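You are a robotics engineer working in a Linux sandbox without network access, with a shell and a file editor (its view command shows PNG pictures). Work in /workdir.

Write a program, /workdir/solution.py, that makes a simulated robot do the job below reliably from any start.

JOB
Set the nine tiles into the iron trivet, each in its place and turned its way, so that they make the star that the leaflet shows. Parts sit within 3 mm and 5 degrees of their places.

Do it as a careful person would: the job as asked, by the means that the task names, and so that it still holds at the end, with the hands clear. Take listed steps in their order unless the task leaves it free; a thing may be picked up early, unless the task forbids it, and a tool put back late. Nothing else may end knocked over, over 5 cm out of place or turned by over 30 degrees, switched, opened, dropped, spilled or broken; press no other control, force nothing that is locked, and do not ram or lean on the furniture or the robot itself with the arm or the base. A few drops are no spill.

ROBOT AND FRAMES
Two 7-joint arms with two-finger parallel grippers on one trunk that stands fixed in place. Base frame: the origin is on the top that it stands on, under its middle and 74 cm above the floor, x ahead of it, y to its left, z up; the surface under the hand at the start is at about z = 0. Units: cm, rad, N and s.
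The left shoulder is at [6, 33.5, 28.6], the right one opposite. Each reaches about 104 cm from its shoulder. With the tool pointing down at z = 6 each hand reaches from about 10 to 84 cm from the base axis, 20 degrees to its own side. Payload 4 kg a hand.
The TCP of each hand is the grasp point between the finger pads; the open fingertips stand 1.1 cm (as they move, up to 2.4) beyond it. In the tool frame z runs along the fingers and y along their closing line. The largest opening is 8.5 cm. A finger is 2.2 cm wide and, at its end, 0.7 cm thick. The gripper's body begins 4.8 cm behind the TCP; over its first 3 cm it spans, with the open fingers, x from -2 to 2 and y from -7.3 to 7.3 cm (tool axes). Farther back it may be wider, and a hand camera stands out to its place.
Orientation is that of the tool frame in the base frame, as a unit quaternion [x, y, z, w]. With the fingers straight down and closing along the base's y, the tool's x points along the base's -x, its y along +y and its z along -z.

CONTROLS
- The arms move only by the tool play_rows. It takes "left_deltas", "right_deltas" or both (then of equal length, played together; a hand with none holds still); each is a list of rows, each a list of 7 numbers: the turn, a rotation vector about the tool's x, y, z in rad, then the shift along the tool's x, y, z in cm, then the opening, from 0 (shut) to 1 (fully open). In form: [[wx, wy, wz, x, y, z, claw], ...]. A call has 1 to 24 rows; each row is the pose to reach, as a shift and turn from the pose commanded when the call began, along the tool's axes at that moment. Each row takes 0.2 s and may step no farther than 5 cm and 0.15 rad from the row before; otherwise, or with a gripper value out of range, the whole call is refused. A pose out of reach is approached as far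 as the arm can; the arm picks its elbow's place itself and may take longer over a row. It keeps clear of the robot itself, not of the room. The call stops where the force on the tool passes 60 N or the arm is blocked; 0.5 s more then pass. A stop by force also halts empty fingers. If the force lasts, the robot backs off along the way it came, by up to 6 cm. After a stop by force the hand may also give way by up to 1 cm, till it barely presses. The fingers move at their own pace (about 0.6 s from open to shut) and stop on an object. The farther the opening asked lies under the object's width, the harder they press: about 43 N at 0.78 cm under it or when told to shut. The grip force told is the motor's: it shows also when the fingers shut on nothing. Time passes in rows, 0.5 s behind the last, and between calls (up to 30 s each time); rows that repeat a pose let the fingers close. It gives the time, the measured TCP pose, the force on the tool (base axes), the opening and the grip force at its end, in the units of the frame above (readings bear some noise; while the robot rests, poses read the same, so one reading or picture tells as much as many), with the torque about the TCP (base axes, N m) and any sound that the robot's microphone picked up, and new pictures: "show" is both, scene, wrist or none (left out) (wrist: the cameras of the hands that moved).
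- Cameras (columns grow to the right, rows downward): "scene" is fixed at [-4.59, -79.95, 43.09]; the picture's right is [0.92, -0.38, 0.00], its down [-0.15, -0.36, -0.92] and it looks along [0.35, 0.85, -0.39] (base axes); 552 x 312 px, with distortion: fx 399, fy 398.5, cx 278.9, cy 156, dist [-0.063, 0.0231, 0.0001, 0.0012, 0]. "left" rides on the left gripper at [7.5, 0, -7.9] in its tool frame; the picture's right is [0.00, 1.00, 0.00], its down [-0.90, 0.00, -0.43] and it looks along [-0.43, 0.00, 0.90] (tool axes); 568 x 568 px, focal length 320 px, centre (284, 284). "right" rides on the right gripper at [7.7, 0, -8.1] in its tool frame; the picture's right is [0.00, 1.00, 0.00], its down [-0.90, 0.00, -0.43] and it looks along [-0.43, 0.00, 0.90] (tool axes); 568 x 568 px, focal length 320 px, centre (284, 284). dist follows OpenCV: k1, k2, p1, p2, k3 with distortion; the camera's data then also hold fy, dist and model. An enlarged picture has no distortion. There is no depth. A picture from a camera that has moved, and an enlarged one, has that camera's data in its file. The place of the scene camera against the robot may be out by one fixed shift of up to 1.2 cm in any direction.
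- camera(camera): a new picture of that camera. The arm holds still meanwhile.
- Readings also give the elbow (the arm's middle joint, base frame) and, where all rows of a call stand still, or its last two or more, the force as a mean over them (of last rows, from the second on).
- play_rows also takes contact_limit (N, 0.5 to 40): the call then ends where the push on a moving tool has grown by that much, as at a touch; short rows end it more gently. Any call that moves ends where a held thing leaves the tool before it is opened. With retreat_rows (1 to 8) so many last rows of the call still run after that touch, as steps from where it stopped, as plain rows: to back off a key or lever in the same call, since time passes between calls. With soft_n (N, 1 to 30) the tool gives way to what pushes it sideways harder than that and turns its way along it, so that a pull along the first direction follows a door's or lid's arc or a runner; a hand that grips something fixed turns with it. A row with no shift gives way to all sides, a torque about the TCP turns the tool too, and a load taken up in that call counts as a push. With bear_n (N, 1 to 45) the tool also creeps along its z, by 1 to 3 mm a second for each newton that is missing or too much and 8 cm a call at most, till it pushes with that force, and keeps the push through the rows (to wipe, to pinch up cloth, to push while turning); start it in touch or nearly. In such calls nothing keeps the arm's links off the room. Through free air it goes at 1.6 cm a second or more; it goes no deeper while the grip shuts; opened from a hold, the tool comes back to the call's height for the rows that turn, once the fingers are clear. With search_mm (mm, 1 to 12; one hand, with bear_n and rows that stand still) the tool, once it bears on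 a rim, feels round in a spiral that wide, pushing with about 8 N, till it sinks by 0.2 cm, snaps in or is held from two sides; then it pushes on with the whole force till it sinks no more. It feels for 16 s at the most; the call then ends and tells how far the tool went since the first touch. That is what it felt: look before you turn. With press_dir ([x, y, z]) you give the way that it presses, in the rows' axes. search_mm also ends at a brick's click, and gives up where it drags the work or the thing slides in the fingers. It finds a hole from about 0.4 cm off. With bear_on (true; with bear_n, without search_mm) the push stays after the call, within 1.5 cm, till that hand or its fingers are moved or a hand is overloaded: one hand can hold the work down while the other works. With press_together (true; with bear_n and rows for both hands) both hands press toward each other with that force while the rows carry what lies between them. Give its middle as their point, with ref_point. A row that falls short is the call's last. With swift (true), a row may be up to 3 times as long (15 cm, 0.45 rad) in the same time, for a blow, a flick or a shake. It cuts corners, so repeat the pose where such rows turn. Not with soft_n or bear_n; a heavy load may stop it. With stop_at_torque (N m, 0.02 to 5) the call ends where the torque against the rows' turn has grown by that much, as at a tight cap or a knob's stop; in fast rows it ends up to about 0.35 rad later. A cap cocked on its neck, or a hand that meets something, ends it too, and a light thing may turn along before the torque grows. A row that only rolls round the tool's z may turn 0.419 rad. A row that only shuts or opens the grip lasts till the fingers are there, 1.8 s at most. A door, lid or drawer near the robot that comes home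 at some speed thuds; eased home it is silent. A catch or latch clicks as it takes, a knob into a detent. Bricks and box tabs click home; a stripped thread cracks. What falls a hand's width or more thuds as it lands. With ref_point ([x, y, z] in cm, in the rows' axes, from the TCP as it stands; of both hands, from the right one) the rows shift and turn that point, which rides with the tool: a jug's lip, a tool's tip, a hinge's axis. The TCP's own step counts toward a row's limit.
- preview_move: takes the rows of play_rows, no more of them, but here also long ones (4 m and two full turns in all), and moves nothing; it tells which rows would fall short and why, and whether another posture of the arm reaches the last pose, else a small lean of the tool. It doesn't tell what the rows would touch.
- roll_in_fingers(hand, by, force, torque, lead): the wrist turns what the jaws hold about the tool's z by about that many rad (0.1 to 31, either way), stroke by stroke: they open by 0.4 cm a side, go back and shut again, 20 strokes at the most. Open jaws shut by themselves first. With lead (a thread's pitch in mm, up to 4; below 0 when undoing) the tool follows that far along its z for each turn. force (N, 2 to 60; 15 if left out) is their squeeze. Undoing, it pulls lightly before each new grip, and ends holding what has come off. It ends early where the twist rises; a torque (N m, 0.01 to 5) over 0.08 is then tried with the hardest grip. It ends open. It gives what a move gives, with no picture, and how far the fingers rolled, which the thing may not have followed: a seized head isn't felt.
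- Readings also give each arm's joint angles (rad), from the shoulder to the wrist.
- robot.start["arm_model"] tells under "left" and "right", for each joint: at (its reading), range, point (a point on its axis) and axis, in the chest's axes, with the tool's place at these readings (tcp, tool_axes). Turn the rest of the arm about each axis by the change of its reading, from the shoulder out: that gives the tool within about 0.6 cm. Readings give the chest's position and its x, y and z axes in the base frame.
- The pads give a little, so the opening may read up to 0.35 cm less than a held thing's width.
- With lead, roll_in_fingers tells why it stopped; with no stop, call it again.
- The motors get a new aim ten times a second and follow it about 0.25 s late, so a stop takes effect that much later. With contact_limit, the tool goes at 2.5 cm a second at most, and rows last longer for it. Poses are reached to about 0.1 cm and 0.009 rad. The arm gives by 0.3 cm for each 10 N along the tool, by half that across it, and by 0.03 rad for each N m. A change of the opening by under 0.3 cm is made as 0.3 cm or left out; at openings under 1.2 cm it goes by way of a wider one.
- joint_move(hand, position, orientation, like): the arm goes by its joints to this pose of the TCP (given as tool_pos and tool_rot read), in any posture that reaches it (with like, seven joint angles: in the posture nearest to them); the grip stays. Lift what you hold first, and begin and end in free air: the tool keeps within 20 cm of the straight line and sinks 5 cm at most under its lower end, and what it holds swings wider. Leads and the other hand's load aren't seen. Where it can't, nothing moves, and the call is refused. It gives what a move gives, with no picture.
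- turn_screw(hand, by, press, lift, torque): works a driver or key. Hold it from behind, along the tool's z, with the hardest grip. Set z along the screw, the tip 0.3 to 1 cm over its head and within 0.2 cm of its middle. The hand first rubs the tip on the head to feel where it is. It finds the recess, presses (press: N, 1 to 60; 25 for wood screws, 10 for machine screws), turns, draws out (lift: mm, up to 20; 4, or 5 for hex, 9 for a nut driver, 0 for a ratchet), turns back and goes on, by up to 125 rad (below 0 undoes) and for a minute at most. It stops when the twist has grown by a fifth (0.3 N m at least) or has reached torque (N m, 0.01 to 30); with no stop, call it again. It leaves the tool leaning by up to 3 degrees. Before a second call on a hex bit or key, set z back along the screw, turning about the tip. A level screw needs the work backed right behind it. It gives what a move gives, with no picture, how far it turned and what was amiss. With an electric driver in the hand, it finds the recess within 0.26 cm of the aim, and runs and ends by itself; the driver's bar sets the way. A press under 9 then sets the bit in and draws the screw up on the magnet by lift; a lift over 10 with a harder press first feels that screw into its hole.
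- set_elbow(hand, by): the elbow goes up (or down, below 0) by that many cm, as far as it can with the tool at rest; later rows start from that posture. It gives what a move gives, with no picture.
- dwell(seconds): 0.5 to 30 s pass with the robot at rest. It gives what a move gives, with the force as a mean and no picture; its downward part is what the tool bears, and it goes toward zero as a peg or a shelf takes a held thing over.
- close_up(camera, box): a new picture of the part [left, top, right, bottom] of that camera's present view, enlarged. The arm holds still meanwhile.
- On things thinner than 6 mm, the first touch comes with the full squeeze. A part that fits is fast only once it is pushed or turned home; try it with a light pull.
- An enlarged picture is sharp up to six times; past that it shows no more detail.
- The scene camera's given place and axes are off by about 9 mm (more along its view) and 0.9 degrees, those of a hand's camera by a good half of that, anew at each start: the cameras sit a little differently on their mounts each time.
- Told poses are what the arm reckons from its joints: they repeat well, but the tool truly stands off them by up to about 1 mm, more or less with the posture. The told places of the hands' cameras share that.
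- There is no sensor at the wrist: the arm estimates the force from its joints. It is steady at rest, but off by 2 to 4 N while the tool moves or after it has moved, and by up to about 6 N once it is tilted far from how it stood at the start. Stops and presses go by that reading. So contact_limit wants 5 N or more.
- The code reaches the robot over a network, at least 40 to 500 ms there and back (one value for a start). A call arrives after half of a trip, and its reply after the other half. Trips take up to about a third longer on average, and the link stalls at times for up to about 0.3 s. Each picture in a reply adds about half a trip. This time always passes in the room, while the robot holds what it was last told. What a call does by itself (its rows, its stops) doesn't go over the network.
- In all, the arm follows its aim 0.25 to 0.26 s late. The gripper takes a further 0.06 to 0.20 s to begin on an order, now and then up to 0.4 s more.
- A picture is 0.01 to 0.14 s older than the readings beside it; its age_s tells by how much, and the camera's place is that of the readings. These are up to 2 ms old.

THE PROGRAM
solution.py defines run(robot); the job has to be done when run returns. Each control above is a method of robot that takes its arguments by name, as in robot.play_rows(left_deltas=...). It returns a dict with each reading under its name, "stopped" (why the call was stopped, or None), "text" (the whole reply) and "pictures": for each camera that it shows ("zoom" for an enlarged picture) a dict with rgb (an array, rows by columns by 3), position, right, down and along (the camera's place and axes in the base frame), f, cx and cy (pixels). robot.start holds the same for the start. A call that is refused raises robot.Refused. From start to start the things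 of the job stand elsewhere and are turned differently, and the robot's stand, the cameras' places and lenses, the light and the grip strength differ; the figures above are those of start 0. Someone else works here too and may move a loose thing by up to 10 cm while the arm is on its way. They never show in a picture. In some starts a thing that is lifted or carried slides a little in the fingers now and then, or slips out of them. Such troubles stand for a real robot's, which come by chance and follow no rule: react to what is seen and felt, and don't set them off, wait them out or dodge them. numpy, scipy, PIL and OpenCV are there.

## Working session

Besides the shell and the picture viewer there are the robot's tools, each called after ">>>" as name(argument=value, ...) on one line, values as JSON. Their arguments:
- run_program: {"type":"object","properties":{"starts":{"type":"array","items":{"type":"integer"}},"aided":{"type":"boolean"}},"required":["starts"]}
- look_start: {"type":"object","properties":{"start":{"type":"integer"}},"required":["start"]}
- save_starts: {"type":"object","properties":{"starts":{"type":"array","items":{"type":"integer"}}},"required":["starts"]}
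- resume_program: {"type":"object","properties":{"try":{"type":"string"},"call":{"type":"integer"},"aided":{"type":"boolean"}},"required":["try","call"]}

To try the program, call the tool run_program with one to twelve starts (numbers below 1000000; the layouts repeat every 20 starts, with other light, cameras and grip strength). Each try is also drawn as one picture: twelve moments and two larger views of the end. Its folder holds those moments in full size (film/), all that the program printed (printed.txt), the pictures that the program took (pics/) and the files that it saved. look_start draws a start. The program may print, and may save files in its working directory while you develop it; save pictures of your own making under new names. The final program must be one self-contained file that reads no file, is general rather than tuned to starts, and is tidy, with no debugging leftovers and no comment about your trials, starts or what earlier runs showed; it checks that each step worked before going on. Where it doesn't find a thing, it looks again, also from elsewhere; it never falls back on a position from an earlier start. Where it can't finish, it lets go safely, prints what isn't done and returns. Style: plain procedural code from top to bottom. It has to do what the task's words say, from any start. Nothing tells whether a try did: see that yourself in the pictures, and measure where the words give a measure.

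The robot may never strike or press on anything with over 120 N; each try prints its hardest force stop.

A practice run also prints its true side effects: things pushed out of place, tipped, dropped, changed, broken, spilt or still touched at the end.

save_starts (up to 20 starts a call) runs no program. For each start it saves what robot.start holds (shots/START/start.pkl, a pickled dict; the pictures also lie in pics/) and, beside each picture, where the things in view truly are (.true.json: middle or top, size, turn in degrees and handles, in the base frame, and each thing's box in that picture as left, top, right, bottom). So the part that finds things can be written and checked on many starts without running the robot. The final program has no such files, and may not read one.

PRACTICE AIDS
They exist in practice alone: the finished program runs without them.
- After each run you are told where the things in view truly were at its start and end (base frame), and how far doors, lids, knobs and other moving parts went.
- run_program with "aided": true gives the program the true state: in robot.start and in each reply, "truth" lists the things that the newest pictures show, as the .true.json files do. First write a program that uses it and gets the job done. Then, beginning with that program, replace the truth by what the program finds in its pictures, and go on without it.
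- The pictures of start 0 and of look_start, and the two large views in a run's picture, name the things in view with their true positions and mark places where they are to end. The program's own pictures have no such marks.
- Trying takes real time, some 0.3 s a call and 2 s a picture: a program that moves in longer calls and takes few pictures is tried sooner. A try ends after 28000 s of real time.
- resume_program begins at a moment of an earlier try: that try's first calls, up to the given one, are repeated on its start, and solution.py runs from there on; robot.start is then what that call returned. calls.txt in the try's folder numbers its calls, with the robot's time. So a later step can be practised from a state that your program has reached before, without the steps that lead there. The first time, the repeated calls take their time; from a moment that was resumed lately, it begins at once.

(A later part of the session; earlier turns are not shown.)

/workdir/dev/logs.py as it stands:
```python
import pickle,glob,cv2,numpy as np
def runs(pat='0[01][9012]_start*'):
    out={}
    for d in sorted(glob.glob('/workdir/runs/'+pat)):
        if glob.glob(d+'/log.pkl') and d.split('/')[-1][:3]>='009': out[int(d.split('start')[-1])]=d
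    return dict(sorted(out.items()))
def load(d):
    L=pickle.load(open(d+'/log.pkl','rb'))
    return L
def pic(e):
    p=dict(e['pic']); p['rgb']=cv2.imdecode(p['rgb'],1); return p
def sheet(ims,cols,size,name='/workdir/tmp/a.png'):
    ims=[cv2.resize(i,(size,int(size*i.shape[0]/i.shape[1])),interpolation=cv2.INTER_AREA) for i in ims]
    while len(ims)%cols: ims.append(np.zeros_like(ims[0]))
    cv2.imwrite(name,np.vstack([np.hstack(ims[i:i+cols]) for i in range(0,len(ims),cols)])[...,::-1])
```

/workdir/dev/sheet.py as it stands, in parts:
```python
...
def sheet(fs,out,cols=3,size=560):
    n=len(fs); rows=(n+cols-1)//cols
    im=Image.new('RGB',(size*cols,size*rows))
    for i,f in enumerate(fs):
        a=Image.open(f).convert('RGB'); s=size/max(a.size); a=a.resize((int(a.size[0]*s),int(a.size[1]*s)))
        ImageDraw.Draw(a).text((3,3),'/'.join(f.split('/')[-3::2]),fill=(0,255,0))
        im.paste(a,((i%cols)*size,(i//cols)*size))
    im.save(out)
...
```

>>> run_program(starts=[152,153,154,155,156,157,158,159,164,165,185,166])

```text
start 152: the program ran to its end; ended at 281 s after 161 calls; force stops 0; side effects: none; picture: runs/020_start152/film.png
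truly, at the start (base frame, cm): iron trivet middle [26.5, 0.0, 0.9], turned -90.0 degrees; centre tile middle [29.0, -20.4, 1.6], turned -87.0 degrees; star point tile middle [22.0, 29.6, 1.6], turned 4.0 degrees; corner tile middle [25.2, 19.0, 1.6], turned 100.0 degrees; star point tile middle [32.9, 15.1, 1.5], turned -101.0 degrees; corner tile middle [23.7, -35.8, 1.3], turned -142.0 degrees; star point tile middle [39.5, -17.2, 1.6], turned 58.0 degrees; corner tile middle [30.5, 27.6, 1.6], turned 45.0 degrees; star point tile middle [32.6, -27.6, 1.6], turned -120.0 degrees; corner tile middle [42.5, -29.1, 1.5], turned -121.0 degrees; star trivet leaflet middle [54.0, 0.0, 13.3], turned -90.0 degrees; left tile board middle [27.0, 25.0, 0.4], turned -90.0 degrees; right tile board middle [29.0, -25.0, 0.4], turned -90.0 degrees
truly, at the end (base frame, cm): iron trivet middle [26.5, 0.0, 0.9], turned -90.0 degrees; centre tile middle [26.6, 0.0, 1.9], turned -90.0 degrees; star point tile middle [19.9, 0.0, 1.9], turned 90.0 degrees; corner tile middle [33.2, 6.6, 1.9], turned -180.0 degrees; star point tile middle [26.5, 6.5, 1.9], turned 0.0 degrees; corner tile middle [20.0, -6.5, 1.9], turned 0.0 degrees; star point tile middle [26.5, -6.6, 1.9], turned -180.0 degrees; corner tile middle [33.1, -6.6, 1.9], turned 90.0 degrees; star point tile middle [33.1, 0.0, 1.9], turned -90.0 degrees; corner tile middle [19.9, 6.6, 1.9], turned -90.0 degrees
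All nine tiles sit in the trivet.
cpu 8 views 36

start 153: the program ran to its end; ended at 309 s after 180 calls; force stops 0; side effects: none; picture: runs/020_start153/film.png
truly, at the start (base frame, cm): iron trivet middle [26.5, 0.0, 0.9], turned -90.0 degrees; centre tile middle [29.0, -20.4, 1.6], turned -87.0 degrees; star point tile middle [23.5, 31.8, 1.6], turned -86.0 degrees; corner tile middle [24.0, 17.1, 1.6], turned 1.0 degrees; star point tile middle [35.2, 16.4, 1.6], turned 161.0 degrees; corner tile middle [25.1, -32.0, 1.6], turned 94.0 degrees; star point tile middle [40.9, -26.5, 1.6], turned 96.0 degrees; corner tile middle [33.7, 31.0, 1.6], turned 60.0 degrees; star point tile middle [33.6, -29.6, 1.6], turned -177.0 degrees; corner tile middle [36.8, -18.6, 1.6], turned -15.0 degrees; star trivet leaflet middle [54.0, -1.1, 13.3], turned -88.0 degrees; left tile board middle [27.0, 25.0, 0.4], turned -90.0 degrees; right tile board middle [29.0, -25.0, 0.4], turned -90.0 degrees
truly, at the end (base frame, cm): iron trivet middle [26.5, 0.0, 0.9], turned -90.0 degrees; centre tile middle [26.5, 0.0, 1.9], turned -90.0 degrees; star point tile middle [19.9, 0.0, 1.9], turned 90.0 degrees; corner tile middle [33.0, 6.6, 1.9], turned -180.0 degrees; star point tile middle [26.5, 6.5, 1.9], turned 0.0 degrees; corner tile middle [20.0, -6.6, 1.9], turned 0.0 degrees; star point tile middle [26.5, -6.6, 1.9], turned -179.0 degrees; corner tile middle [20.0, 6.6, 1.9], turned -90.0 degrees; star point tile middle [33.0, 0.0, 1.9], turned -90.0 degrees; corner tile middle [33.1, -6.6, 1.9], turned 90.0 degrees
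  PLAYFAIL travel right  [ 35.24 -18.69   7.22] err [  8.85 -12.08   1.57] F [-0.9, -1.2, -2.3] w 3.82 q [0.394, 0.461, -0.082, 2.224, 0.098, 0.459, 0.12] t 136.0 stopped in row 7 (right hand): the held thing left the tool; 
  TRAVELFAIL right approach [ 35.24 -18.69   7.22  -0.    -0.    -2.47] [26.39 -6.61  5.65  0.    0.   -1.58] [ 0.39  0.46 -0.08  2.22  0.1   0.46  0.12]
A red tile slipped out of the fingers and is looked for.
All nine tiles sit in the trivet.
cpu 8 views 39

start 154: the program ran to its end; ended at 248 s after 155 calls; force stops 0; side effects: none; picture: runs/020_start154/film.png
truly, at the start (base frame, cm): iron trivet middle [26.5, 0.0, 0.9], turned -90.0 degrees; centre tile middle [29.0, -20.4, 1.6], turned -87.0 degrees; star point tile middle [22.0, 29.6, 1.6], turned 4.0 degrees; star point tile middle [29.8, 35.6, 1.3], turned 9.0 degrees; corner tile middle [25.2, -33.2, 1.6], turned -138.0 degrees; star point tile middle [20.2, -20.4, 1.6], turned -88.0 degrees; corner tile middle [29.1, 28.7, 1.6], turned 90.0 degrees; star point tile middle [41.7, -32.8, 1.6], turned -147.0 degrees; corner tile middle [37.8, -20.4, 1.6], turned 178.0 degrees; star trivet leaflet middle [53.9, 0.5, 13.3], turned -89.0 degrees; left tile board middle [27.0, 25.0, 0.4], turned -90.0 degrees; right tile board middle [29.0, -25.0, 0.4], turned -90.0 degrees
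truly, at the end (base frame, cm): iron trivet middle [26.5, 0.0, 0.9], turned -90.0 degrees; centre tile middle [26.5, 0.0, 1.9], turned -90.0 degrees; star point tile middle [20.0, 0.0, 1.9], turned 90.0 degrees; corner tile middle [33.1, 6.6, 1.9], turned -180.0 degrees; star point tile middle [26.5, 6.6, 1.9], turned 0.0 degrees; corner tile middle [19.9, 6.6, 1.9], turned -90.0 degrees; star point tile middle [26.5, -6.7, 1.9], turned -180.0 degrees; corner tile middle [19.9, -6.6, 1.9], turned 0.0 degrees; star point tile middle [33.1, 0.0, 1.9], turned -90.0 degrees; corner tile middle [33.1, -6.6, 1.9], turned 90.0 degrees
All nine tiles sit in the trivet.
cpu 7 views 35

start 155: the program ran to its end; ended at 316 s after 164 calls; force stops 0; side effects: none; picture: runs/020_start155/film.png
truly, at the start (base frame, cm): iron trivet middle [28.6, 0.9, 0.9], turned -89.0 degrees; centre tile middle [29.0, -20.4, 1.6], turned -87.0 degrees; star point tile middle [21.9, 29.9, 1.6], turned 2.0 degrees; corner tile middle [21.6, 20.7, 1.6], turned -95.0 degrees; star point tile middle [29.0, 20.2, 1.6], turned 106.0 degrees; corner tile middle [22.8, -38.6, 0.8], turned -142.0 degrees; star point tile middle [20.2, -20.4, 1.6], turned -88.0 degrees; corner tile middle [31.7, 32.9, 1.6], turned 95.0 degrees; star point tile middle [38.4, -32.8, 1.6], turned -44.0 degrees; corner tile middle [37.3, -17.0, 1.6], turned -36.0 degrees; star trivet leaflet middle [54.0, 0.0, 13.3], turned -90.0 degrees; right tile board middle [29.0, -25.0, 0.4], turned -90.0 degrees; left tile board middle [26.8, 25.2, 0.4], turned -92.0 degrees
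truly, at the end (base frame, cm): iron trivet middle [28.6, 0.9, 0.9], turned -89.0 degrees; centre tile middle [28.6, 0.9, 1.9], turned -89.0 degrees; star point tile middle [22.0, 0.8, 1.9], turned 91.0 degrees; corner tile middle [21.9, 7.3, 1.9], turned -89.0 degrees; star point tile middle [28.5, 7.5, 1.9], turned 1.0 degrees; corner tile middle [22.2, -5.8, 1.9], turned 1.0 degrees; star point tile middle [28.7, -5.7, 1.9], turned -179.0 degrees; corner tile middle [35.4, -5.7, 1.9], turned 91.0 degrees; star point tile middle [35.2, 1.0, 1.9], turned -89.0 degrees; corner tile middle [35.1, 7.6, 1.9], turned -179.0 degrees
All nine tiles sit in the trivet.
cpu 8 views 35

start 156: the program ran to its end; ended at 326 s after 168 calls; force stops 0; side effects: none; picture: runs/020_start156/film.png
truly, at the start (base frame, cm): iron trivet middle [26.5, 0.0, 0.9], turned -90.0 degrees; centre tile middle [34.8, -21.9, 1.6], turned 150.0 degrees; star point tile middle [22.0, 29.6, 1.6], turned 4.0 degrees; corner tile middle [22.0, 20.4, 1.6], turned -93.0 degrees; star point tile middle [29.9, 17.0, 1.6], turned -16.0 degrees; corner tile middle [20.8, -42.1, 0.8], turned 58.0 degrees; corner tile middle [33.5, 26.5, 1.6], turned 28.0 degrees; star point tile middle [33.6, -29.6, 1.6], turned -177.0 degrees; corner tile middle [40.0, -31.3, 1.6], turned -179.0 degrees; star trivet leaflet middle [54.0, 1.8, 13.3], turned -88.0 degrees; left tile board middle [27.0, 25.0, 0.4], turned -90.0 degrees; right tile board middle [29.0, -25.0, 0.4], turned -90.0 degrees
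truly, at the end (base frame, cm): iron trivet middle [26.5, 0.0, 0.9], turned -90.0 degrees; centre tile middle [26.4, -0.1, 1.9], turned 180.0 degrees; star point tile middle [19.9, -0.1, 1.9], turned 90.0 degrees; corner tile middle [33.1, -6.6, 1.9], turned 90.0 degrees; star point tile middle [26.5, 6.5, 1.9], turned 0.0 degrees; corner tile middle [19.9, -6.7, 1.9], turned 0.0 degrees; star point tile middle [26.4, -6.7, 1.9], turned 180.0 degrees; corner tile middle [19.9, 6.6, 1.9], turned -90.0 degrees; star point tile middle [33.0, 0.0, 1.9], turned -90.0 degrees; corner tile middle [33.0, 6.5, 1.9], turned -180.0 degrees
All nine tiles sit in the trivet.
cpu 7 views 38

start 157: the program ran to its end; ended at 288 s after 169 calls; force stops 0; side effects: none; picture: runs/020_start157/film.png
truly, at the start (base frame, cm): iron trivet middle [31.5, 5.0, 0.9], turned -90.0 degrees; centre tile middle [34.0, -15.4, 1.6], turned -87.0 degrees; star point tile middle [28.1, 33.8, 1.6], turned 4.0 degrees; corner tile middle [28.2, 22.1, 1.6], turned -153.0 degrees; star point tile middle [37.1, 20.3, 1.6], turned -113.0 degrees; corner tile middle [28.7, -28.5, 1.6], turned -180.0 degrees; star point tile middle [45.2, -28.9, 1.6], turned 92.0 degrees; corner tile middle [40.9, 34.2, 1.6], turned -5.0 degrees; star point tile middle [38.6, -24.6, 1.6], turned -177.0 degrees; corner tile middle [42.0, -17.8, 1.6], turned -79.0 degrees; right tile board middle [34.0, -20.0, 0.4], turned -90.0 degrees; star trivet leaflet middle [59.0, 5.0, 13.3], turned -90.0 degrees; left tile board middle [33.1, 29.2, 0.4], turned -90.0 degrees
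truly, at the end (base frame, cm): iron trivet middle [31.5, 5.0, 0.9], turned -90.0 degrees; centre tile middle [31.5, 5.0, 1.9], turned -91.0 degrees; star point tile middle [24.9, 5.0, 1.9], turned 90.0 degrees; corner tile middle [38.1, 11.5, 1.9], turned 180.0 degrees; star point tile middle [31.5, -1.7, 1.9], turned -180.0 degrees; corner tile middle [24.9, -1.6, 1.9], turned 0.0 degrees; star point tile middle [31.5, 11.6, 1.9], turned 0.0 degrees; corner tile middle [38.1, -1.6, 1.9], turned 90.0 degrees; star point tile middle [38.0, 5.0, 1.9], turned -90.0 degrees; corner tile middle [24.8, 11.6, 1.9], turned -90.0 degrees; left tile board middle [33.1, 29.2, 0.4], turned -90.0 degrees
  PLAYFAIL put_in right guarded [38.28  5.02  4.36] err [ 0.01 -0.05  0.5 ] F [-0.6, -0.6, 0.9] w 4.8 q [0.614, 0.812, -0.405, 1.649, 0.426, 0.764, 1.918] t 85.8 stopped in row 4 (right hand): the force on the tool changed 
All nine tiles sit in the trivet.
cpu 8 views 37

start 158: the program ran to its end; ended at 261 s after 152 calls; force stops 0; side effects: none; picture: runs/020_start158/film.png
truly, at the start (base frame, cm): iron trivet middle [26.5, 0.0, 0.9], turned -90.0 degrees; centre tile middle [29.0, -20.4, 1.6], turned -87.0 degrees; star point tile middle [22.0, 29.6, 1.6], turned 4.0 degrees; corner tile middle [24.7, 15.6, 1.6], turned -74.0 degrees; star point tile middle [23.6, 22.7, 1.6], turned -84.0 degrees; corner tile middle [22.5, -35.8, 1.3], turned -145.0 degrees; star point tile middle [40.3, -29.0, 1.6], turned 179.0 degrees; corner tile middle [29.5, 31.5, 1.6], turned -18.0 degrees; star point tile middle [32.1, -27.8, 1.6], turned -158.0 degrees; corner tile middle [37.8, -20.4, 1.6], turned 178.0 degrees; star trivet leaflet middle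 [50.4, 9.0, 13.3], turned -96.0 degrees; right tile board middle [29.0, -25.0, 0.4], turned -90.0 degrees; left tile board middle [27.0, 25.0, 0.4], turned -90.0 degrees
truly, at the end (base frame, cm): iron trivet middle [26.5, 0.0, 0.9], turned -90.0 degrees; centre tile middle [26.4, 0.0, 1.9], turned -90.0 degrees; star point tile middle [19.9, 0.0, 1.9], turned 90.0 degrees; corner tile middle [33.0, -6.6, 1.9], turned 90.0 degrees; star point tile middle [26.5, 6.6, 1.9], turned 0.0 degrees; corner tile middle [20.0, 6.6, 1.9], turned -90.0 degrees; star point tile middle [33.1, 0.0, 1.9], turned -90.0 degrees; corner tile middle [33.2, 6.5, 1.9], turned -180.0 degrees
All nine tiles sit in the trivet.
cpu 8 views 35

start 159: the program ran to its end; ended at 274 s after 150 calls; force stops 0; side effects: none; picture: runs/020_start159/film.png
truly, at the start (base frame, cm): iron trivet middle [26.5, 0.0, 0.9], turned -90.0 degrees; centre tile middle [29.0, -20.4, 1.6], turned -87.0 degrees; star point tile middle [20.3, 29.6, 1.6], turned 7.0 degrees; corner tile middle [23.6, 22.6, 1.6], turned 73.0 degrees; star point tile middle [28.1, 15.4, 1.4], turned 94.0 degrees; corner tile middle [25.7, -35.4, 1.4], turned -109.0 degrees; star point tile middle [41.4, -33.9, 1.6], turned -22.0 degrees; corner tile middle [34.3, 33.7, 1.6], turned 64.0 degrees; star point tile middle [33.6, -29.6, 1.6], turned -177.0 degrees; corner tile middle [37.8, -20.4, 1.6], turned 178.0 degrees; star trivet leaflet middle [51.8, 12.3, 13.3], turned -85.0 degrees; right tile board middle [29.0, -25.0, 0.4], turned -90.0 degrees; left tile board middle [25.5, 25.3, 0.4], turned -87.0 degrees
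truly, at the end (base frame, cm): iron trivet middle [26.5, 0.0, 0.9], turned -90.0 degrees; centre tile middle [26.4, 0.0, 1.9], turned -90.0 degrees; star point tile middle [19.9, 0.0, 1.9], turned 90.0 degrees; corner tile middle [19.9, 6.6, 1.9], turned -90.0 degrees; star point tile middle [26.5, 6.6, 1.9], turned 0.0 degrees; corner tile middle [33.1, -6.6, 1.9], turned 91.0 degrees; star point tile middle [33.0, 0.0, 1.9], turned -90.0 degrees; corner tile middle [33.1, 6.6, 1.9], turned 180.0 degrees
All nine tiles sit in the trivet.
cpu 7 views 35

start 164: the program ran to its end; ended at 319 s after 162 calls; force stops 0; side effects: none; picture: runs/020_start164/film.png
truly, at the start (base frame, cm): iron trivet middle [26.5, 0.0, 0.9], turned -90.0 degrees; centre tile middle [31.0, -28.4, 1.6], turned 1.0 degrees; corner tile middle [22.4, 17.7, 1.6], turned 68.0 degrees; star point tile middle [30.5, 22.0, 1.6], turned 40.0 degrees; corner tile middle [21.5, -36.4, 1.2], turned -175.0 degrees; star point tile middle [20.2, -20.4, 1.6], turned -88.0 degrees; corner tile middle [35.4, 30.4, 1.6], turned -55.0 degrees; star point tile middle [38.8, -27.0, 1.6], turned -92.0 degrees; corner tile middle [34.4, -17.2, 1.6], turned -91.0 degrees; star trivet leaflet middle [52.6, 8.0, 13.3], turned -91.0 degrees; right tile board middle [29.0, -25.0, 0.4], turned -90.0 degrees; left tile board middle [27.0, 25.0, 0.4], turned -90.0 degrees
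truly, at the end (base frame, cm): iron trivet middle [26.5, 0.0, 0.9], turned -90.0 degrees; centre tile middle [26.5, -0.1, 1.9], turned 90.0 degrees; star point tile middle [19.9, 0.0, 1.9], turned 89.0 degrees; corner tile middle [33.1, -6.6, 1.9], turned 90.0 degrees; star point tile middle [26.4, 6.6, 1.9], turned 0.0 degrees; corner tile middle [19.9, -6.6, 1.9], turned -1.0 degrees; star point tile middle [26.5, -6.7, 1.9], turned 180.0 degrees; corner tile middle [19.9, 6.5, 1.9], turned -90.0 degrees; star point tile middle [33.1, 0.0, 1.9], turned -90.0 degrees; corner tile middle [33.1, 6.6, 1.9], turned 180.0 degrees
All nine tiles sit in the trivet.
cpu 7 views 35

start 165: the program ran to its end; ended at 275 s after 154 calls; force stops 0; side effects: none; picture: runs/020_start165/film.png
truly, at the start (base frame, cm): iron trivet middle [27.9, 1.6, 0.9], turned -90.0 degrees; centre tile middle [29.0, -20.4, 1.6], turned -87.0 degrees; star point tile middle [20.9, 29.8, 1.6], turned 4.0 degrees; corner tile middle [20.8, 20.6, 1.6], turned -93.0 degrees; star point tile middle [31.7, 24.8, 1.6], turned 101.0 degrees; corner tile middle [20.3, -27.4, 1.6], turned -85.0 degrees; star point tile middle [29.9, -29.0, 1.6], turned -64.0 degrees; corner tile middle [34.9, 34.1, 1.6], turned -42.0 degrees; star point tile middle [38.9, -16.4, 1.6], turned 10.0 degrees; corner tile middle [42.3, -28.1, 1.5], turned -2.0 degrees; star trivet leaflet middle [54.1, -0.4, 13.3], turned -91.0 degrees; left tile board middle [25.8, 25.2, 0.4], turned -90.0 degrees; right tile board middle [29.0, -25.0, 0.4], turned -90.0 degrees
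truly, at the end (base frame, cm): iron trivet middle [27.9, 1.6, 0.9], turned -90.0 degrees; centre tile middle [27.9, 1.6, 1.9], turned -90.0 degrees; star point tile middle [21.4, 1.6, 1.9], turned 90.0 degrees; corner tile middle [34.5, 8.2, 1.9], turned -180.0 degrees; star point tile middle [27.9, 8.2, 1.9], turned 0.0 degrees; corner tile middle [21.4, -5.1, 1.9], turned 0.0 degrees; star point tile middle [34.6, 1.6, 1.9], turned -90.0 degrees; corner tile middle [21.3, 8.1, 1.9], turned -90.0 degrees; star point tile middle [28.0, -5.1, 1.9], turned -180.0 degrees; corner tile middle [34.6, -4.9, 1.9], turned 90.0 degrees
All nine tiles sit in the trivet.
cpu 7 views 36

start 185: the program ran to its end; ended at 361 s after 195 calls; force stops 0; side effects: none; picture: runs/020_start185/film.png
truly, at the start (base frame, cm): iron trivet middle [27.9, 1.6, 0.9], turned -90.0 degrees; centre tile middle [29.0, -20.4, 1.6], turned -87.0 degrees; star point tile middle [20.9, 29.8, 1.6], turned 4.0 degrees; corner tile middle [20.8, 20.6, 1.6], turned -93.0 degrees; star point tile middle [31.7, 24.8, 1.6], turned 101.0 degrees; corner tile middle [20.3, -27.4, 1.6], turned -85.0 degrees; star point tile middle [29.9, -29.0, 1.6], turned -64.0 degrees; corner tile middle [34.9, 34.1, 1.6], turned -42.0 degrees; star point tile middle [38.9, -16.4, 1.6], turned 10.0 degrees; corner tile middle [42.3, -28.1, 1.5], turned -2.0 degrees; star trivet leaflet middle [54.1, -0.4, 13.3], turned -91.0 degrees; right tile board middle [29.0, -25.0, 0.4], turned -90.0 degrees; left tile board middle [25.8, 25.2, 0.4], turned -90.0 degrees
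truly, at the end (base frame, cm): iron trivet middle [27.9, 1.6, 0.9], turned -90.0 degrees; centre tile middle [27.9, 1.6, 1.9], turned -90.0 degrees; star point tile middle [21.3, 1.5, 1.9], turned 91.0 degrees; corner tile middle [21.3, 8.1, 1.9], turned -90.0 degrees; star point tile middle [27.9, 8.2, 1.9], turned 1.0 degrees; corner tile middle [21.4, -5.1, 1.9], turned 0.0 degrees; star point tile middle [34.6, 1.7, 1.9], turned -89.0 degrees; corner tile middle [34.5, 8.2, 1.9], turned -180.0 degrees; star point tile middle [27.9, -5.0, 1.9], turned -180.0 degrees; corner tile middle [34.5, -4.9, 1.9], turned 90.0 degrees
  PLAYFAIL travel left  [29.19 -6.24  7.14] err [ 1.2  -1.25  1.49] F [1.3, -1.2, -0.4] w 3.8 q [1.07, 0.646, 0.049, 1.799, -0.04, 0.698, -0.691] t 143.3 stopped in row 1 (left hand): the held thing left the tool;  
  TRAVELFAIL left approach [29.19 -6.24  7.14  0.   -0.    2.83] [27.99 -4.99  5.65  0.    0.   -3.14] [ 1.07  0.65  0.05  1.8  -0.04  0.7  -0.69]
A red tile slipped out of the fingers and is looked for.
  PLAYFAIL pick_up left  [29.28 -5.61  7.91] err [-0.03  0.03 -0.05] F [1.2, -1.1, 0.4] w 3.8 q [1.028, 0.625, 0.005, 1.806, -0.009, 0.71, -0.572] t 154.4 stopped in row 4 (left hand): the held thing left the tool;  
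A red tile slipped out of the fingers and is looked for.
  PLAYFAIL travel right  [27.39 14.63  7.2 ] err [-7.01  6.37  1.55] F [-0.4, -0.2, -0.9] w 3.52 q [1.173, 0.754, 0.051, 1.552, -0.054, 0.836, 1.258] t 220.1 stopped in row 8 (right hand): the held thing left the tool; 
  TRAVELFAIL right approach [27.39 14.63  7.2   0.    0.01 -0.78] [34.4   8.26  5.65  0.    0.   -1.56] [ 1.17  0.75  0.05  1.55 -0.05  0.84  1.26]
A blue tile slipped out of the fingers and is looked for.
All nine tiles sit in the trivet.
cpu 8 views 41

start 166: the program ran to its end; ended at 304 s after 161 calls; force stops 0; side effects: none; picture: runs/020_start166/film.png
truly, at the start (base frame, cm): iron trivet middle [29.5, 1.7, 0.9], turned -86.0 degrees; centre tile middle [39.0, -22.0, 1.6], turned -73.0 degrees; star point tile middle [22.0, 29.6, 1.6], turned 4.0 degrees; corner tile middle [35.0, 17.3, 1.6], turned -177.0 degrees; star point tile middle [28.9, 25.1, 1.6], turned -15.0 degrees; corner tile middle [23.8, -35.1, 1.4], turned 135.0 degrees; star point tile middle [20.2, -20.4, 1.6], turned -88.0 degrees; corner tile middle [31.9, 35.2, 1.4], turned -162.0 degrees; star point tile middle [33.6, -29.6, 1.6], turned -177.0 degrees; corner tile middle [40.9, -32.7, 1.6], turned -103.0 degrees; star trivet leaflet middle [53.5, 0.7, 13.3], turned -90.0 degrees; right tile board middle [29.0, -25.0, 0.4], turned -90.0 degrees; left tile board middle [27.0, 25.0, 0.4], turned -90.0 degrees
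truly, at the end (base frame, cm): iron trivet middle [29.5, 1.7, 0.9], turned -86.0 degrees; centre tile middle [29.5, 1.7, 1.9], turned 4.0 degrees; star point tile middle [22.9, 1.2, 1.9], turned 94.0 degrees; corner tile middle [22.4, 7.8, 1.9], turned -86.0 degrees; star point tile middle [29.0, 8.3, 1.9], turned 5.0 degrees; corner tile middle [23.4, -5.4, 1.9], turned 4.0 degrees; star point tile middle [30.0, -4.8, 1.9], turned -176.0 degrees; corner tile middle [36.6, -4.4, 1.9], turned 94.0 degrees; star point tile middle [36.1, 2.2, 1.9], turned -86.0 degrees; corner tile middle [35.5, 8.7, 1.9], turned -176.0 degrees
All nine tiles sit in the trivet.
cpu 7 views 35
```

```bash
cd /workdir/dev && cat > t_end.py <<'EOF'
from vlib import *
ims=[]
for d in sys.argv[1:]:
    fs=sorted(glob.glob(f'/workdir/runs/{d}/pics/*.png'))
    im=cv2.imread(fs[-1])[...,::-1].copy(); cv2.putText(im,d,(5,25),0,.8,(0,255,0),2); ims.append(im)
sheet(ims,4,380)
EOF
python t_end.py $(cd /workdir/runs; ls -d 020_*); grep -h "elbow" /workdir/runs/020_*/dbg.txt | wc -l; grep -h "PLAN" /workdir/runs/020_*/dbg.txt | awk '{for(i=1;i<=NF;i++) if($i=="lean") print $(i+1)}' | sort | uniq -c
```

```text
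132
      5 -0.1
      4 -0.2
      3 -0.3
      1 -0.4
     96 0
      2 0.1
      1 0.3
```

View /workdir/tmp/a.png

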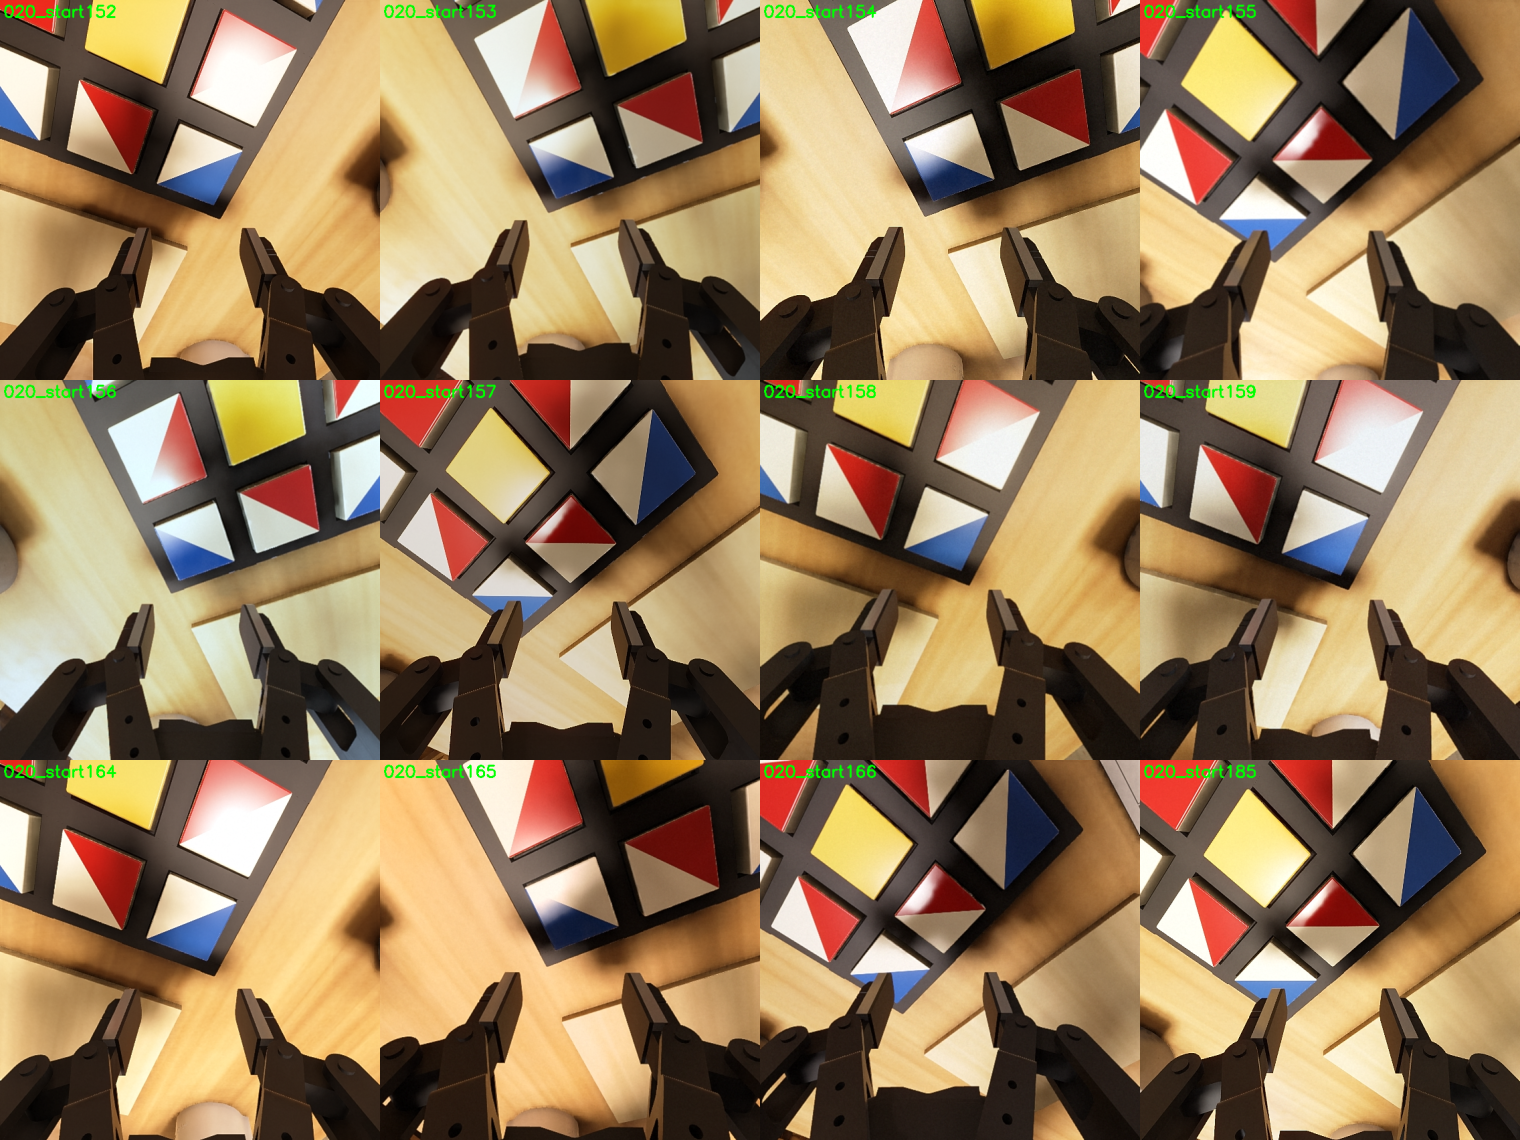

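```bash
cd /workdir/runs && sed -n '1,62p' 020_start157/dbg.txt | cut -c1-220; grep -n -A28 "PLAYFAIL travel left" 020_start185/dbg.txt | cut -c1-220
```

```text
  view 0 left ['find_layout', 'get_bearings'] t 4.7 [39.93 15.   42.95 -0.    0.08 -0.  ] tiles 0 done 0
  view 1 right ['find_layout', 'get_bearings'] t 6.8 [ 39.99 -15.02  43.02   0.     0.08  -0.  ] tiles 0 done 0
  find_trivet view 1 (array([32.27,  5.01, -0.14]), np.float64(-0.2))
  find_leaflet view 1 (array([50.13,  4.96]), np.float64(-0.5))
  find_trivet view 1 (array([31.61,  5.84, -0.93]), np.float64(0.3))
  elbow left [-0.13  0.33 -0.89  1.19  0.21  1.8   2.44] -> [-0.02  0.29 -0.7   1.19  0.14  1.78  2.51] dt 1.4 moved [0.01 0.  ] None
  view 2 left ['look_at', 'calibrate'] t 21.8 [31.07  7.37 17.01  0.01 -0.01  1.97] tiles 0 done 0
  find_trivet view 2 (array([30.82,  4.92, -1.13]), np.float64(0.2))
  view 3 left ['look_at', 'calibrate'] t 27.0 [32.58  4.95 17.03 -0.   -0.    0.  ] tiles 0 done 0
  find_trivet view 3 (array([31.77,  5.67, -1.14]), np.float64(0.2))
  fit_mount view 3 (array([-0.53,  0.13, -1.15]), array([-0.31, -0.4 ,  0.16]), array([31.54,  4.97]), np.float64(-0.1))
  find_trivet view 3 (array([32.27,  5.01, -0.14]), np.float64(-0.2))
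  elbow left [ 0.19  0.5  -0.88  1.9   0.47  0.96  1.86] -> [ 0.43  0.4  -0.52  1.91  0.25  0.9   2.07] dt 2.2 moved [0.07 0.  ] None
  view 4 right ['look_at', 'calibrate'] t 42.5 [31.    3.86 16.89 -0.01  0.   -2.36] tiles 0 done 0
  find_trivet view 4 (array([31.13,  4.63, -0.37]), np.float64(-0.3))
  elbow right [ 0.63  0.53 -0.5   1.7   0.3   0.99 -0.46] -> [ 0.75  0.5  -0.33  1.71  0.18  0.97 -0.36] dt 1.7 moved [0.05 0.  ] None
  view 5 right ['look_at', 'calibrate'] t 48.9 [32.61  4.08 16.97  0.   -0.   -0.39] tiles 0 done 0
  find_trivet view 5 (array([32.07,  4.7 , -0.41]), np.float64(-0.3))
  fit_mount view 5 (array([ 0.22, -0.24, -0.58]), array([ 0.19, -0.28, -0.34]), array([31.57,  4.97]), np.float64(-0.1))
  find_leaflet view 5 (array([49.42,  4.93]), np.float64(-0.2))
  elbow right [ 0.42  0.64 -0.83  1.67  0.53  1.07  1.34] -> [ 0.7   0.52 -0.37  1.68  0.21  0.98  1.61] dt 4.0 moved [0.05 0.  ] None
PLAN (0, 0) yellow [ 34.03 -15.46   2.26] tilt 0 right q 1 lean 0 6.6 cost 5.2 cpu 0.1
  view 6 right ['close_in', 'w'] t 56.1 [ 34.07 -15.55   6.92  -0.    -0.    -1.53] tiles 9 done 0
  close_in view 6 (array([ 34.02, -15.4 ,   2.31]), np.float64(2.9))
  play pick_up right guarded [ 33.99 -15.39   3.55] err [ 0.02 -0.03 -0.  ] F [0.6, -1.1, 0.9] w 6.6 q [0.628, 0.56, 0.03, 2.253, 0.119, 0.312, 0.899] t 58.7  
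  pick_up view 6 
  view 7 right ['line_up', 'put_in'] t 64.0 [31.56  4.98  5.63  0.   -0.   -1.57] tiles 8 done 0
  fit_held_tile view 7 (array([ 0.03, -0.02,  0.09]), array([ 0.84,  0.72, -0.5 ]))
  track_trivet view 7 (array([-0.07,  0.05,  0.  ]), np.float64(-0.2))
  play put_in right guarded [31.52  5.01  3.99] err [0.01 0.01 0.08] F [-0.2, -0.6, 4.0] w 4.84 q [1.007, 0.714, 0.023, 1.801, 0.014, 0.635, 0.557] t 66.6  
  view 8 right ['carry', 'set_tiles'] t 68.9 [31.53  5.06  7.78 -0.01 -0.02 -1.58] tiles 8 done 0
  track_trivet view 8 (array([ 0.03,  0.  , -0.03]), np.float64(0.1))
  is_seated view 8 (0, 0) True
PLAN (1, 0) red [ 38.68 -24.66   2.24] tilt 0 right q 0 lean 0 6.6 cost 5.3 cpu 0.1
  view 9 right ['close_in', 'w'] t 72.8 [ 38.69 -24.68   6.87  -0.     0.    -1.52] tiles 8 done 1
  close_in view 9 (array([ 38.6 , -24.66,   2.24]), np.float64(0.0))
  play pick_up right guarded [ 38.53 -24.64   3.48] err [-0.07  0.02 -0.01] F [0.4, -0.8, 2.1] w 6.6 q [0.213, 0.576, -0.044, 2.213, 0.061, 0.358, 1.325] t 75.7  
  pick_up view 9 
  view 10 right ['line_up', 'put_in'] t 82.5 [38.18  4.98  5.66  0.   -0.   -0.01] tiles 7 done 1
  fit_held_tile view 10 (array([ 0.09, -0.1 , -0.08]), array([ 0.12, -0.34,  0.14]))
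  track_trivet view 10 (array([ 0.03, -0.01, -0.05]), np.float64(-0.3))
  PLAYFAIL put_in right guarded [38.28  5.02  4.36] err [ 0.01 -0.05  0.5 ] F [-0.6, -0.6, 0.9] w 4.8 q [0.614, 0.812, -0.405, 1.649, 0.426, 0.764, 1.918] t 85.8 stopped in row 4 (right hand): the force on the tool chang
  view 11 right ['line_up', 'put_in'] t 87.5 [38.33  5.03  5.53 -0.    0.01  0.  ] tiles 7 done 1
  fit_held_tile view 11 (array([-0.01,  0.08, -0.07]), array([0.08, 0.21, 0.11]))
  track_trivet view 11 (array([ 0.  , -0.02, -0.05]), np.float64(0.1))
  play put_in right guarded [38.5   5.06  4.38] err [0.02 0.08 0.52] F [-0.1, -1.4, 9.2] w 4.8 q [0.609, 0.813, -0.41, 1.646, 0.431, 0.766, 1.925] t 90.2  
  view 12 right ['line_up', 'put_in'] t 92.0 [38.3   4.94  5.43  0.    0.01  0.  ] tiles 7 done 1
  fit_held_tile view 12 (array([ 0.01, -0.05,  0.  ]), array([ 0.16, -0.17,  0.15]))
  track_trivet view 12 (array([-0.03, -0.03, -0.06]), np.float64(-0.0))
  play put_in right guarded [38.13  5.05  3.96] err [0.11 0.05 0.08] F [3.1, 0.1, 3.1] w 4.8 q [0.611, 0.822, -0.414, 1.651, 0.435, 0.761, 1.916] t 94.7  
  view 13 right ['carry', 'set_tiles'] t 97.0 [38.01  5.05  7.79  0.    0.    0.  ] tiles 7 done 1
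  track_trivet view 13 (array([ 0.03,  0.02, -0.07]), np.float64(0.3))
  is_seated view 13 (1, 0) True
  elbow right [ 0.59  0.76 -0.45  1.63  0.41  0.85  1.94] -> [ 0.66  0.74 -0.34  1.63  0.3   0.83  2.02] dt 1.5 moved [0.04 0.  ] None
PLAN (0, 1) red [ 45.22 -28.91   2.5 ] tilt 0 right q 0 lean 0 6.6 cost 5.5 cpu 0.1
  view 14 right ['close_in', 'w'] t 102.6 [ 45.12 -28.97   7.04   0.     0.    -1.54] tiles 7 done 2
  close_in view 14 (array([ 45.22, -28.9 ,   2.34]), np.float64(0.0))
  play pick_up right guarded [ 45.1  -28.96   3.56] err [-0.12 -0.06 -0.03] F [0.2, -0.9, 1.1] w 6.6 q [0.124, 0.634, 0.035, 2.03, -0.049, 0.48, 1.555] t 105.3  
  pick_up view 14 
  view 15 right ['line_up', 'put_in'] t 112.1 [31.65 11.61  5.6   0.    0.   -3.14] tiles 6 done 2
  fit_held_tile view 15 (array([ 0.04, -0.03,  0.  ]), array([ 0.11, -0.32,  0.03]))
  track_trivet view 15 (array([-0.09,  0.05,  0.01]), np.float64(-0.4))
67:  PLAYFAIL travel left  [29.19 -6.24  7.14] err [ 1.2  -1.25  1.49] F [1.3, -1.2, -0.4] w 3.8 q [1.07, 0.646, 0.049, 1.799, -0.04, 0.698, -0.691] t 143.3 stopped in row 1 (left hand): the held thing left the tool;  
68-  TRAVELFAIL left approach [29.19 -6.24  7.14  0.   -0.    2.83] [27.99 -4.99  5.65  0.    0.   -3.14] [ 1.07  0.65  0.05  1.8  -0.04  0.7  -0.69]
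69-A red tile slipped out of the fingers and is looked for.
70-  view 16 left ['carry', 'set_tiles'] t 145.8 [29.15 -6.21 11.02  0.   -0.    2.83] tiles 5 done 3
71-PLAN (0, -1) red [29.31 -5.59  3.34] tilt 0 left q 0 lean 0 6.6 cost 0.1 cpu 0.0
72-  view 17 left ['close_in', 'w'] t 148.2 [29.29 -5.57  7.96  0.    0.    2.7 ] tiles 6 done 3
73-  close_in view 17 (array([29.31, -5.64,  3.31]), np.float64(0.0))
74-  play pick_up left guarded [29.31 -5.61  4.49] err [ 0.    0.03 -0.07] F [2.5, -1.7, 0.9] w 6.6 q [1.028, 0.691, 0.007, 1.829, -0.01, 0.623, -0.571] t 151.4  
75-  PLAYFAIL pick_up left  [29.28 -5.61  7.91] err [-0.03  0.03 -0.05] F [1.2, -1.1, 0.4] w 3.8 q [1.028, 0.625, 0.005, 1.806, -0.009, 0.71, -0.572] t 154.4 stopped in row 4 (left hand): the held thing left the tool;  
76-  pick_up view 17 
77-A red tile slipped out of the fingers and is looked for.
78-  view 18 left ['carry', 'set_tiles'] t 157.1 [29.27 -5.58 11.85 -0.    0.    2.7 ] tiles 5 done 3
79-PLAN (0, -1) red [29.29 -5.8   3.33] tilt 0 left q 0 lean 0 6.6 cost 0.1 cpu 0.0
80-  view 19 left ['close_in', 'w'] t 159.5 [29.33 -5.76  7.99 -0.    0.    2.71] tiles 6 done 3
81-  close_in view 19 (array([29.28, -5.79,  3.32]), np.float64(0.0))
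82-  play pick_up left guarded [29.3  -5.8   4.54] err [ 0.02 -0.01 -0.03] F [1.0, -2.1, 0.9] w 6.6 q [1.03, 0.693, 0.005, 1.824, -0.009, 0.627, -0.583] t 162.6  
83-  pick_up view 19 
84-  view 20 left ['line_up', 'put_in'] t 167.6 [27.99 -5.04  5.69  0.   -0.01 -3.14] tiles 5 done 3
85-  fit_held_tile view 20 (array([-0.02,  0.05,  0.02]), array([-0.03,  0.25, -0.03]))
86-  track_trivet view 20 (array([ 0.  , -0.03,  0.07]), np.float64(-0.0))
87-  play put_in left guarded [28.03 -5.04  3.97] err [ 0.01 -0.07  0.11] F [1.0, -0.1, 4.4] w 4.81 q [1.117, 0.686, 0.112, 1.874, -0.129, 0.592, -0.929] t 170.6  
88-  view 21 left ['carry', 'set_tiles'] t 173.5 [27.99 -4.96  7.8   0.    0.   -3.14] tiles 5 done 3
89-  track_trivet view 21 (array([-0.01, -0.02,  0.07]), np.float64(0.1))
90-  is_seated view 21 (0, -1) True
91-PLAN (-1, 0) red [20.95 29.91  2.34] tilt 0 right q 0 lean 0 6.6 cost 7.4 cpu 0.0
92-  view 22 right ['close_in', 'w'] t 188.0 [20.94 29.88  6.81 -0.    0.   -1.51] tiles 5 done 4
93-  close_in view 22 (array([20.86, 29.8 ,  2.22]), np.float64(0.0))
94-  play pick_up right guarded [20.87 29.77  3.34] err [ 0.01 -0.03 -0.13] F [-0.7, 0.2, 0.8] w 6.6 q [1.182, 1.105, -0.396, 0.979, 0.393, 1.126, 0.091] t 191.9  
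95-  pick_up view 22 
```

```bash
cd /workdir/runs && for d in 01[4-8]_* 020_*; do [ -f $d/dbg.txt ] && echo "$d $(grep -c close_inFAIL $d/dbg.txt) slip $(grep -c slipped $d/dbg.txt) trk $(grep -c track_trivetFAIL $d/dbg.txt) held $(grep -c fit_held_tileFAIL $d/dbg.txt) seat $(grep -c is_seatedFAIL $d/dbg.txt) put $(grep -c 'PLAYFAIL put_in' $d/dbg.txt) ci3 $(grep -c "'close_in', 'w'" $d/dbg.txt) pick $(grep -c 'pick_up view' $d/dbg.txt)"; done | column -t
```

```text
bash: column: command not found
```

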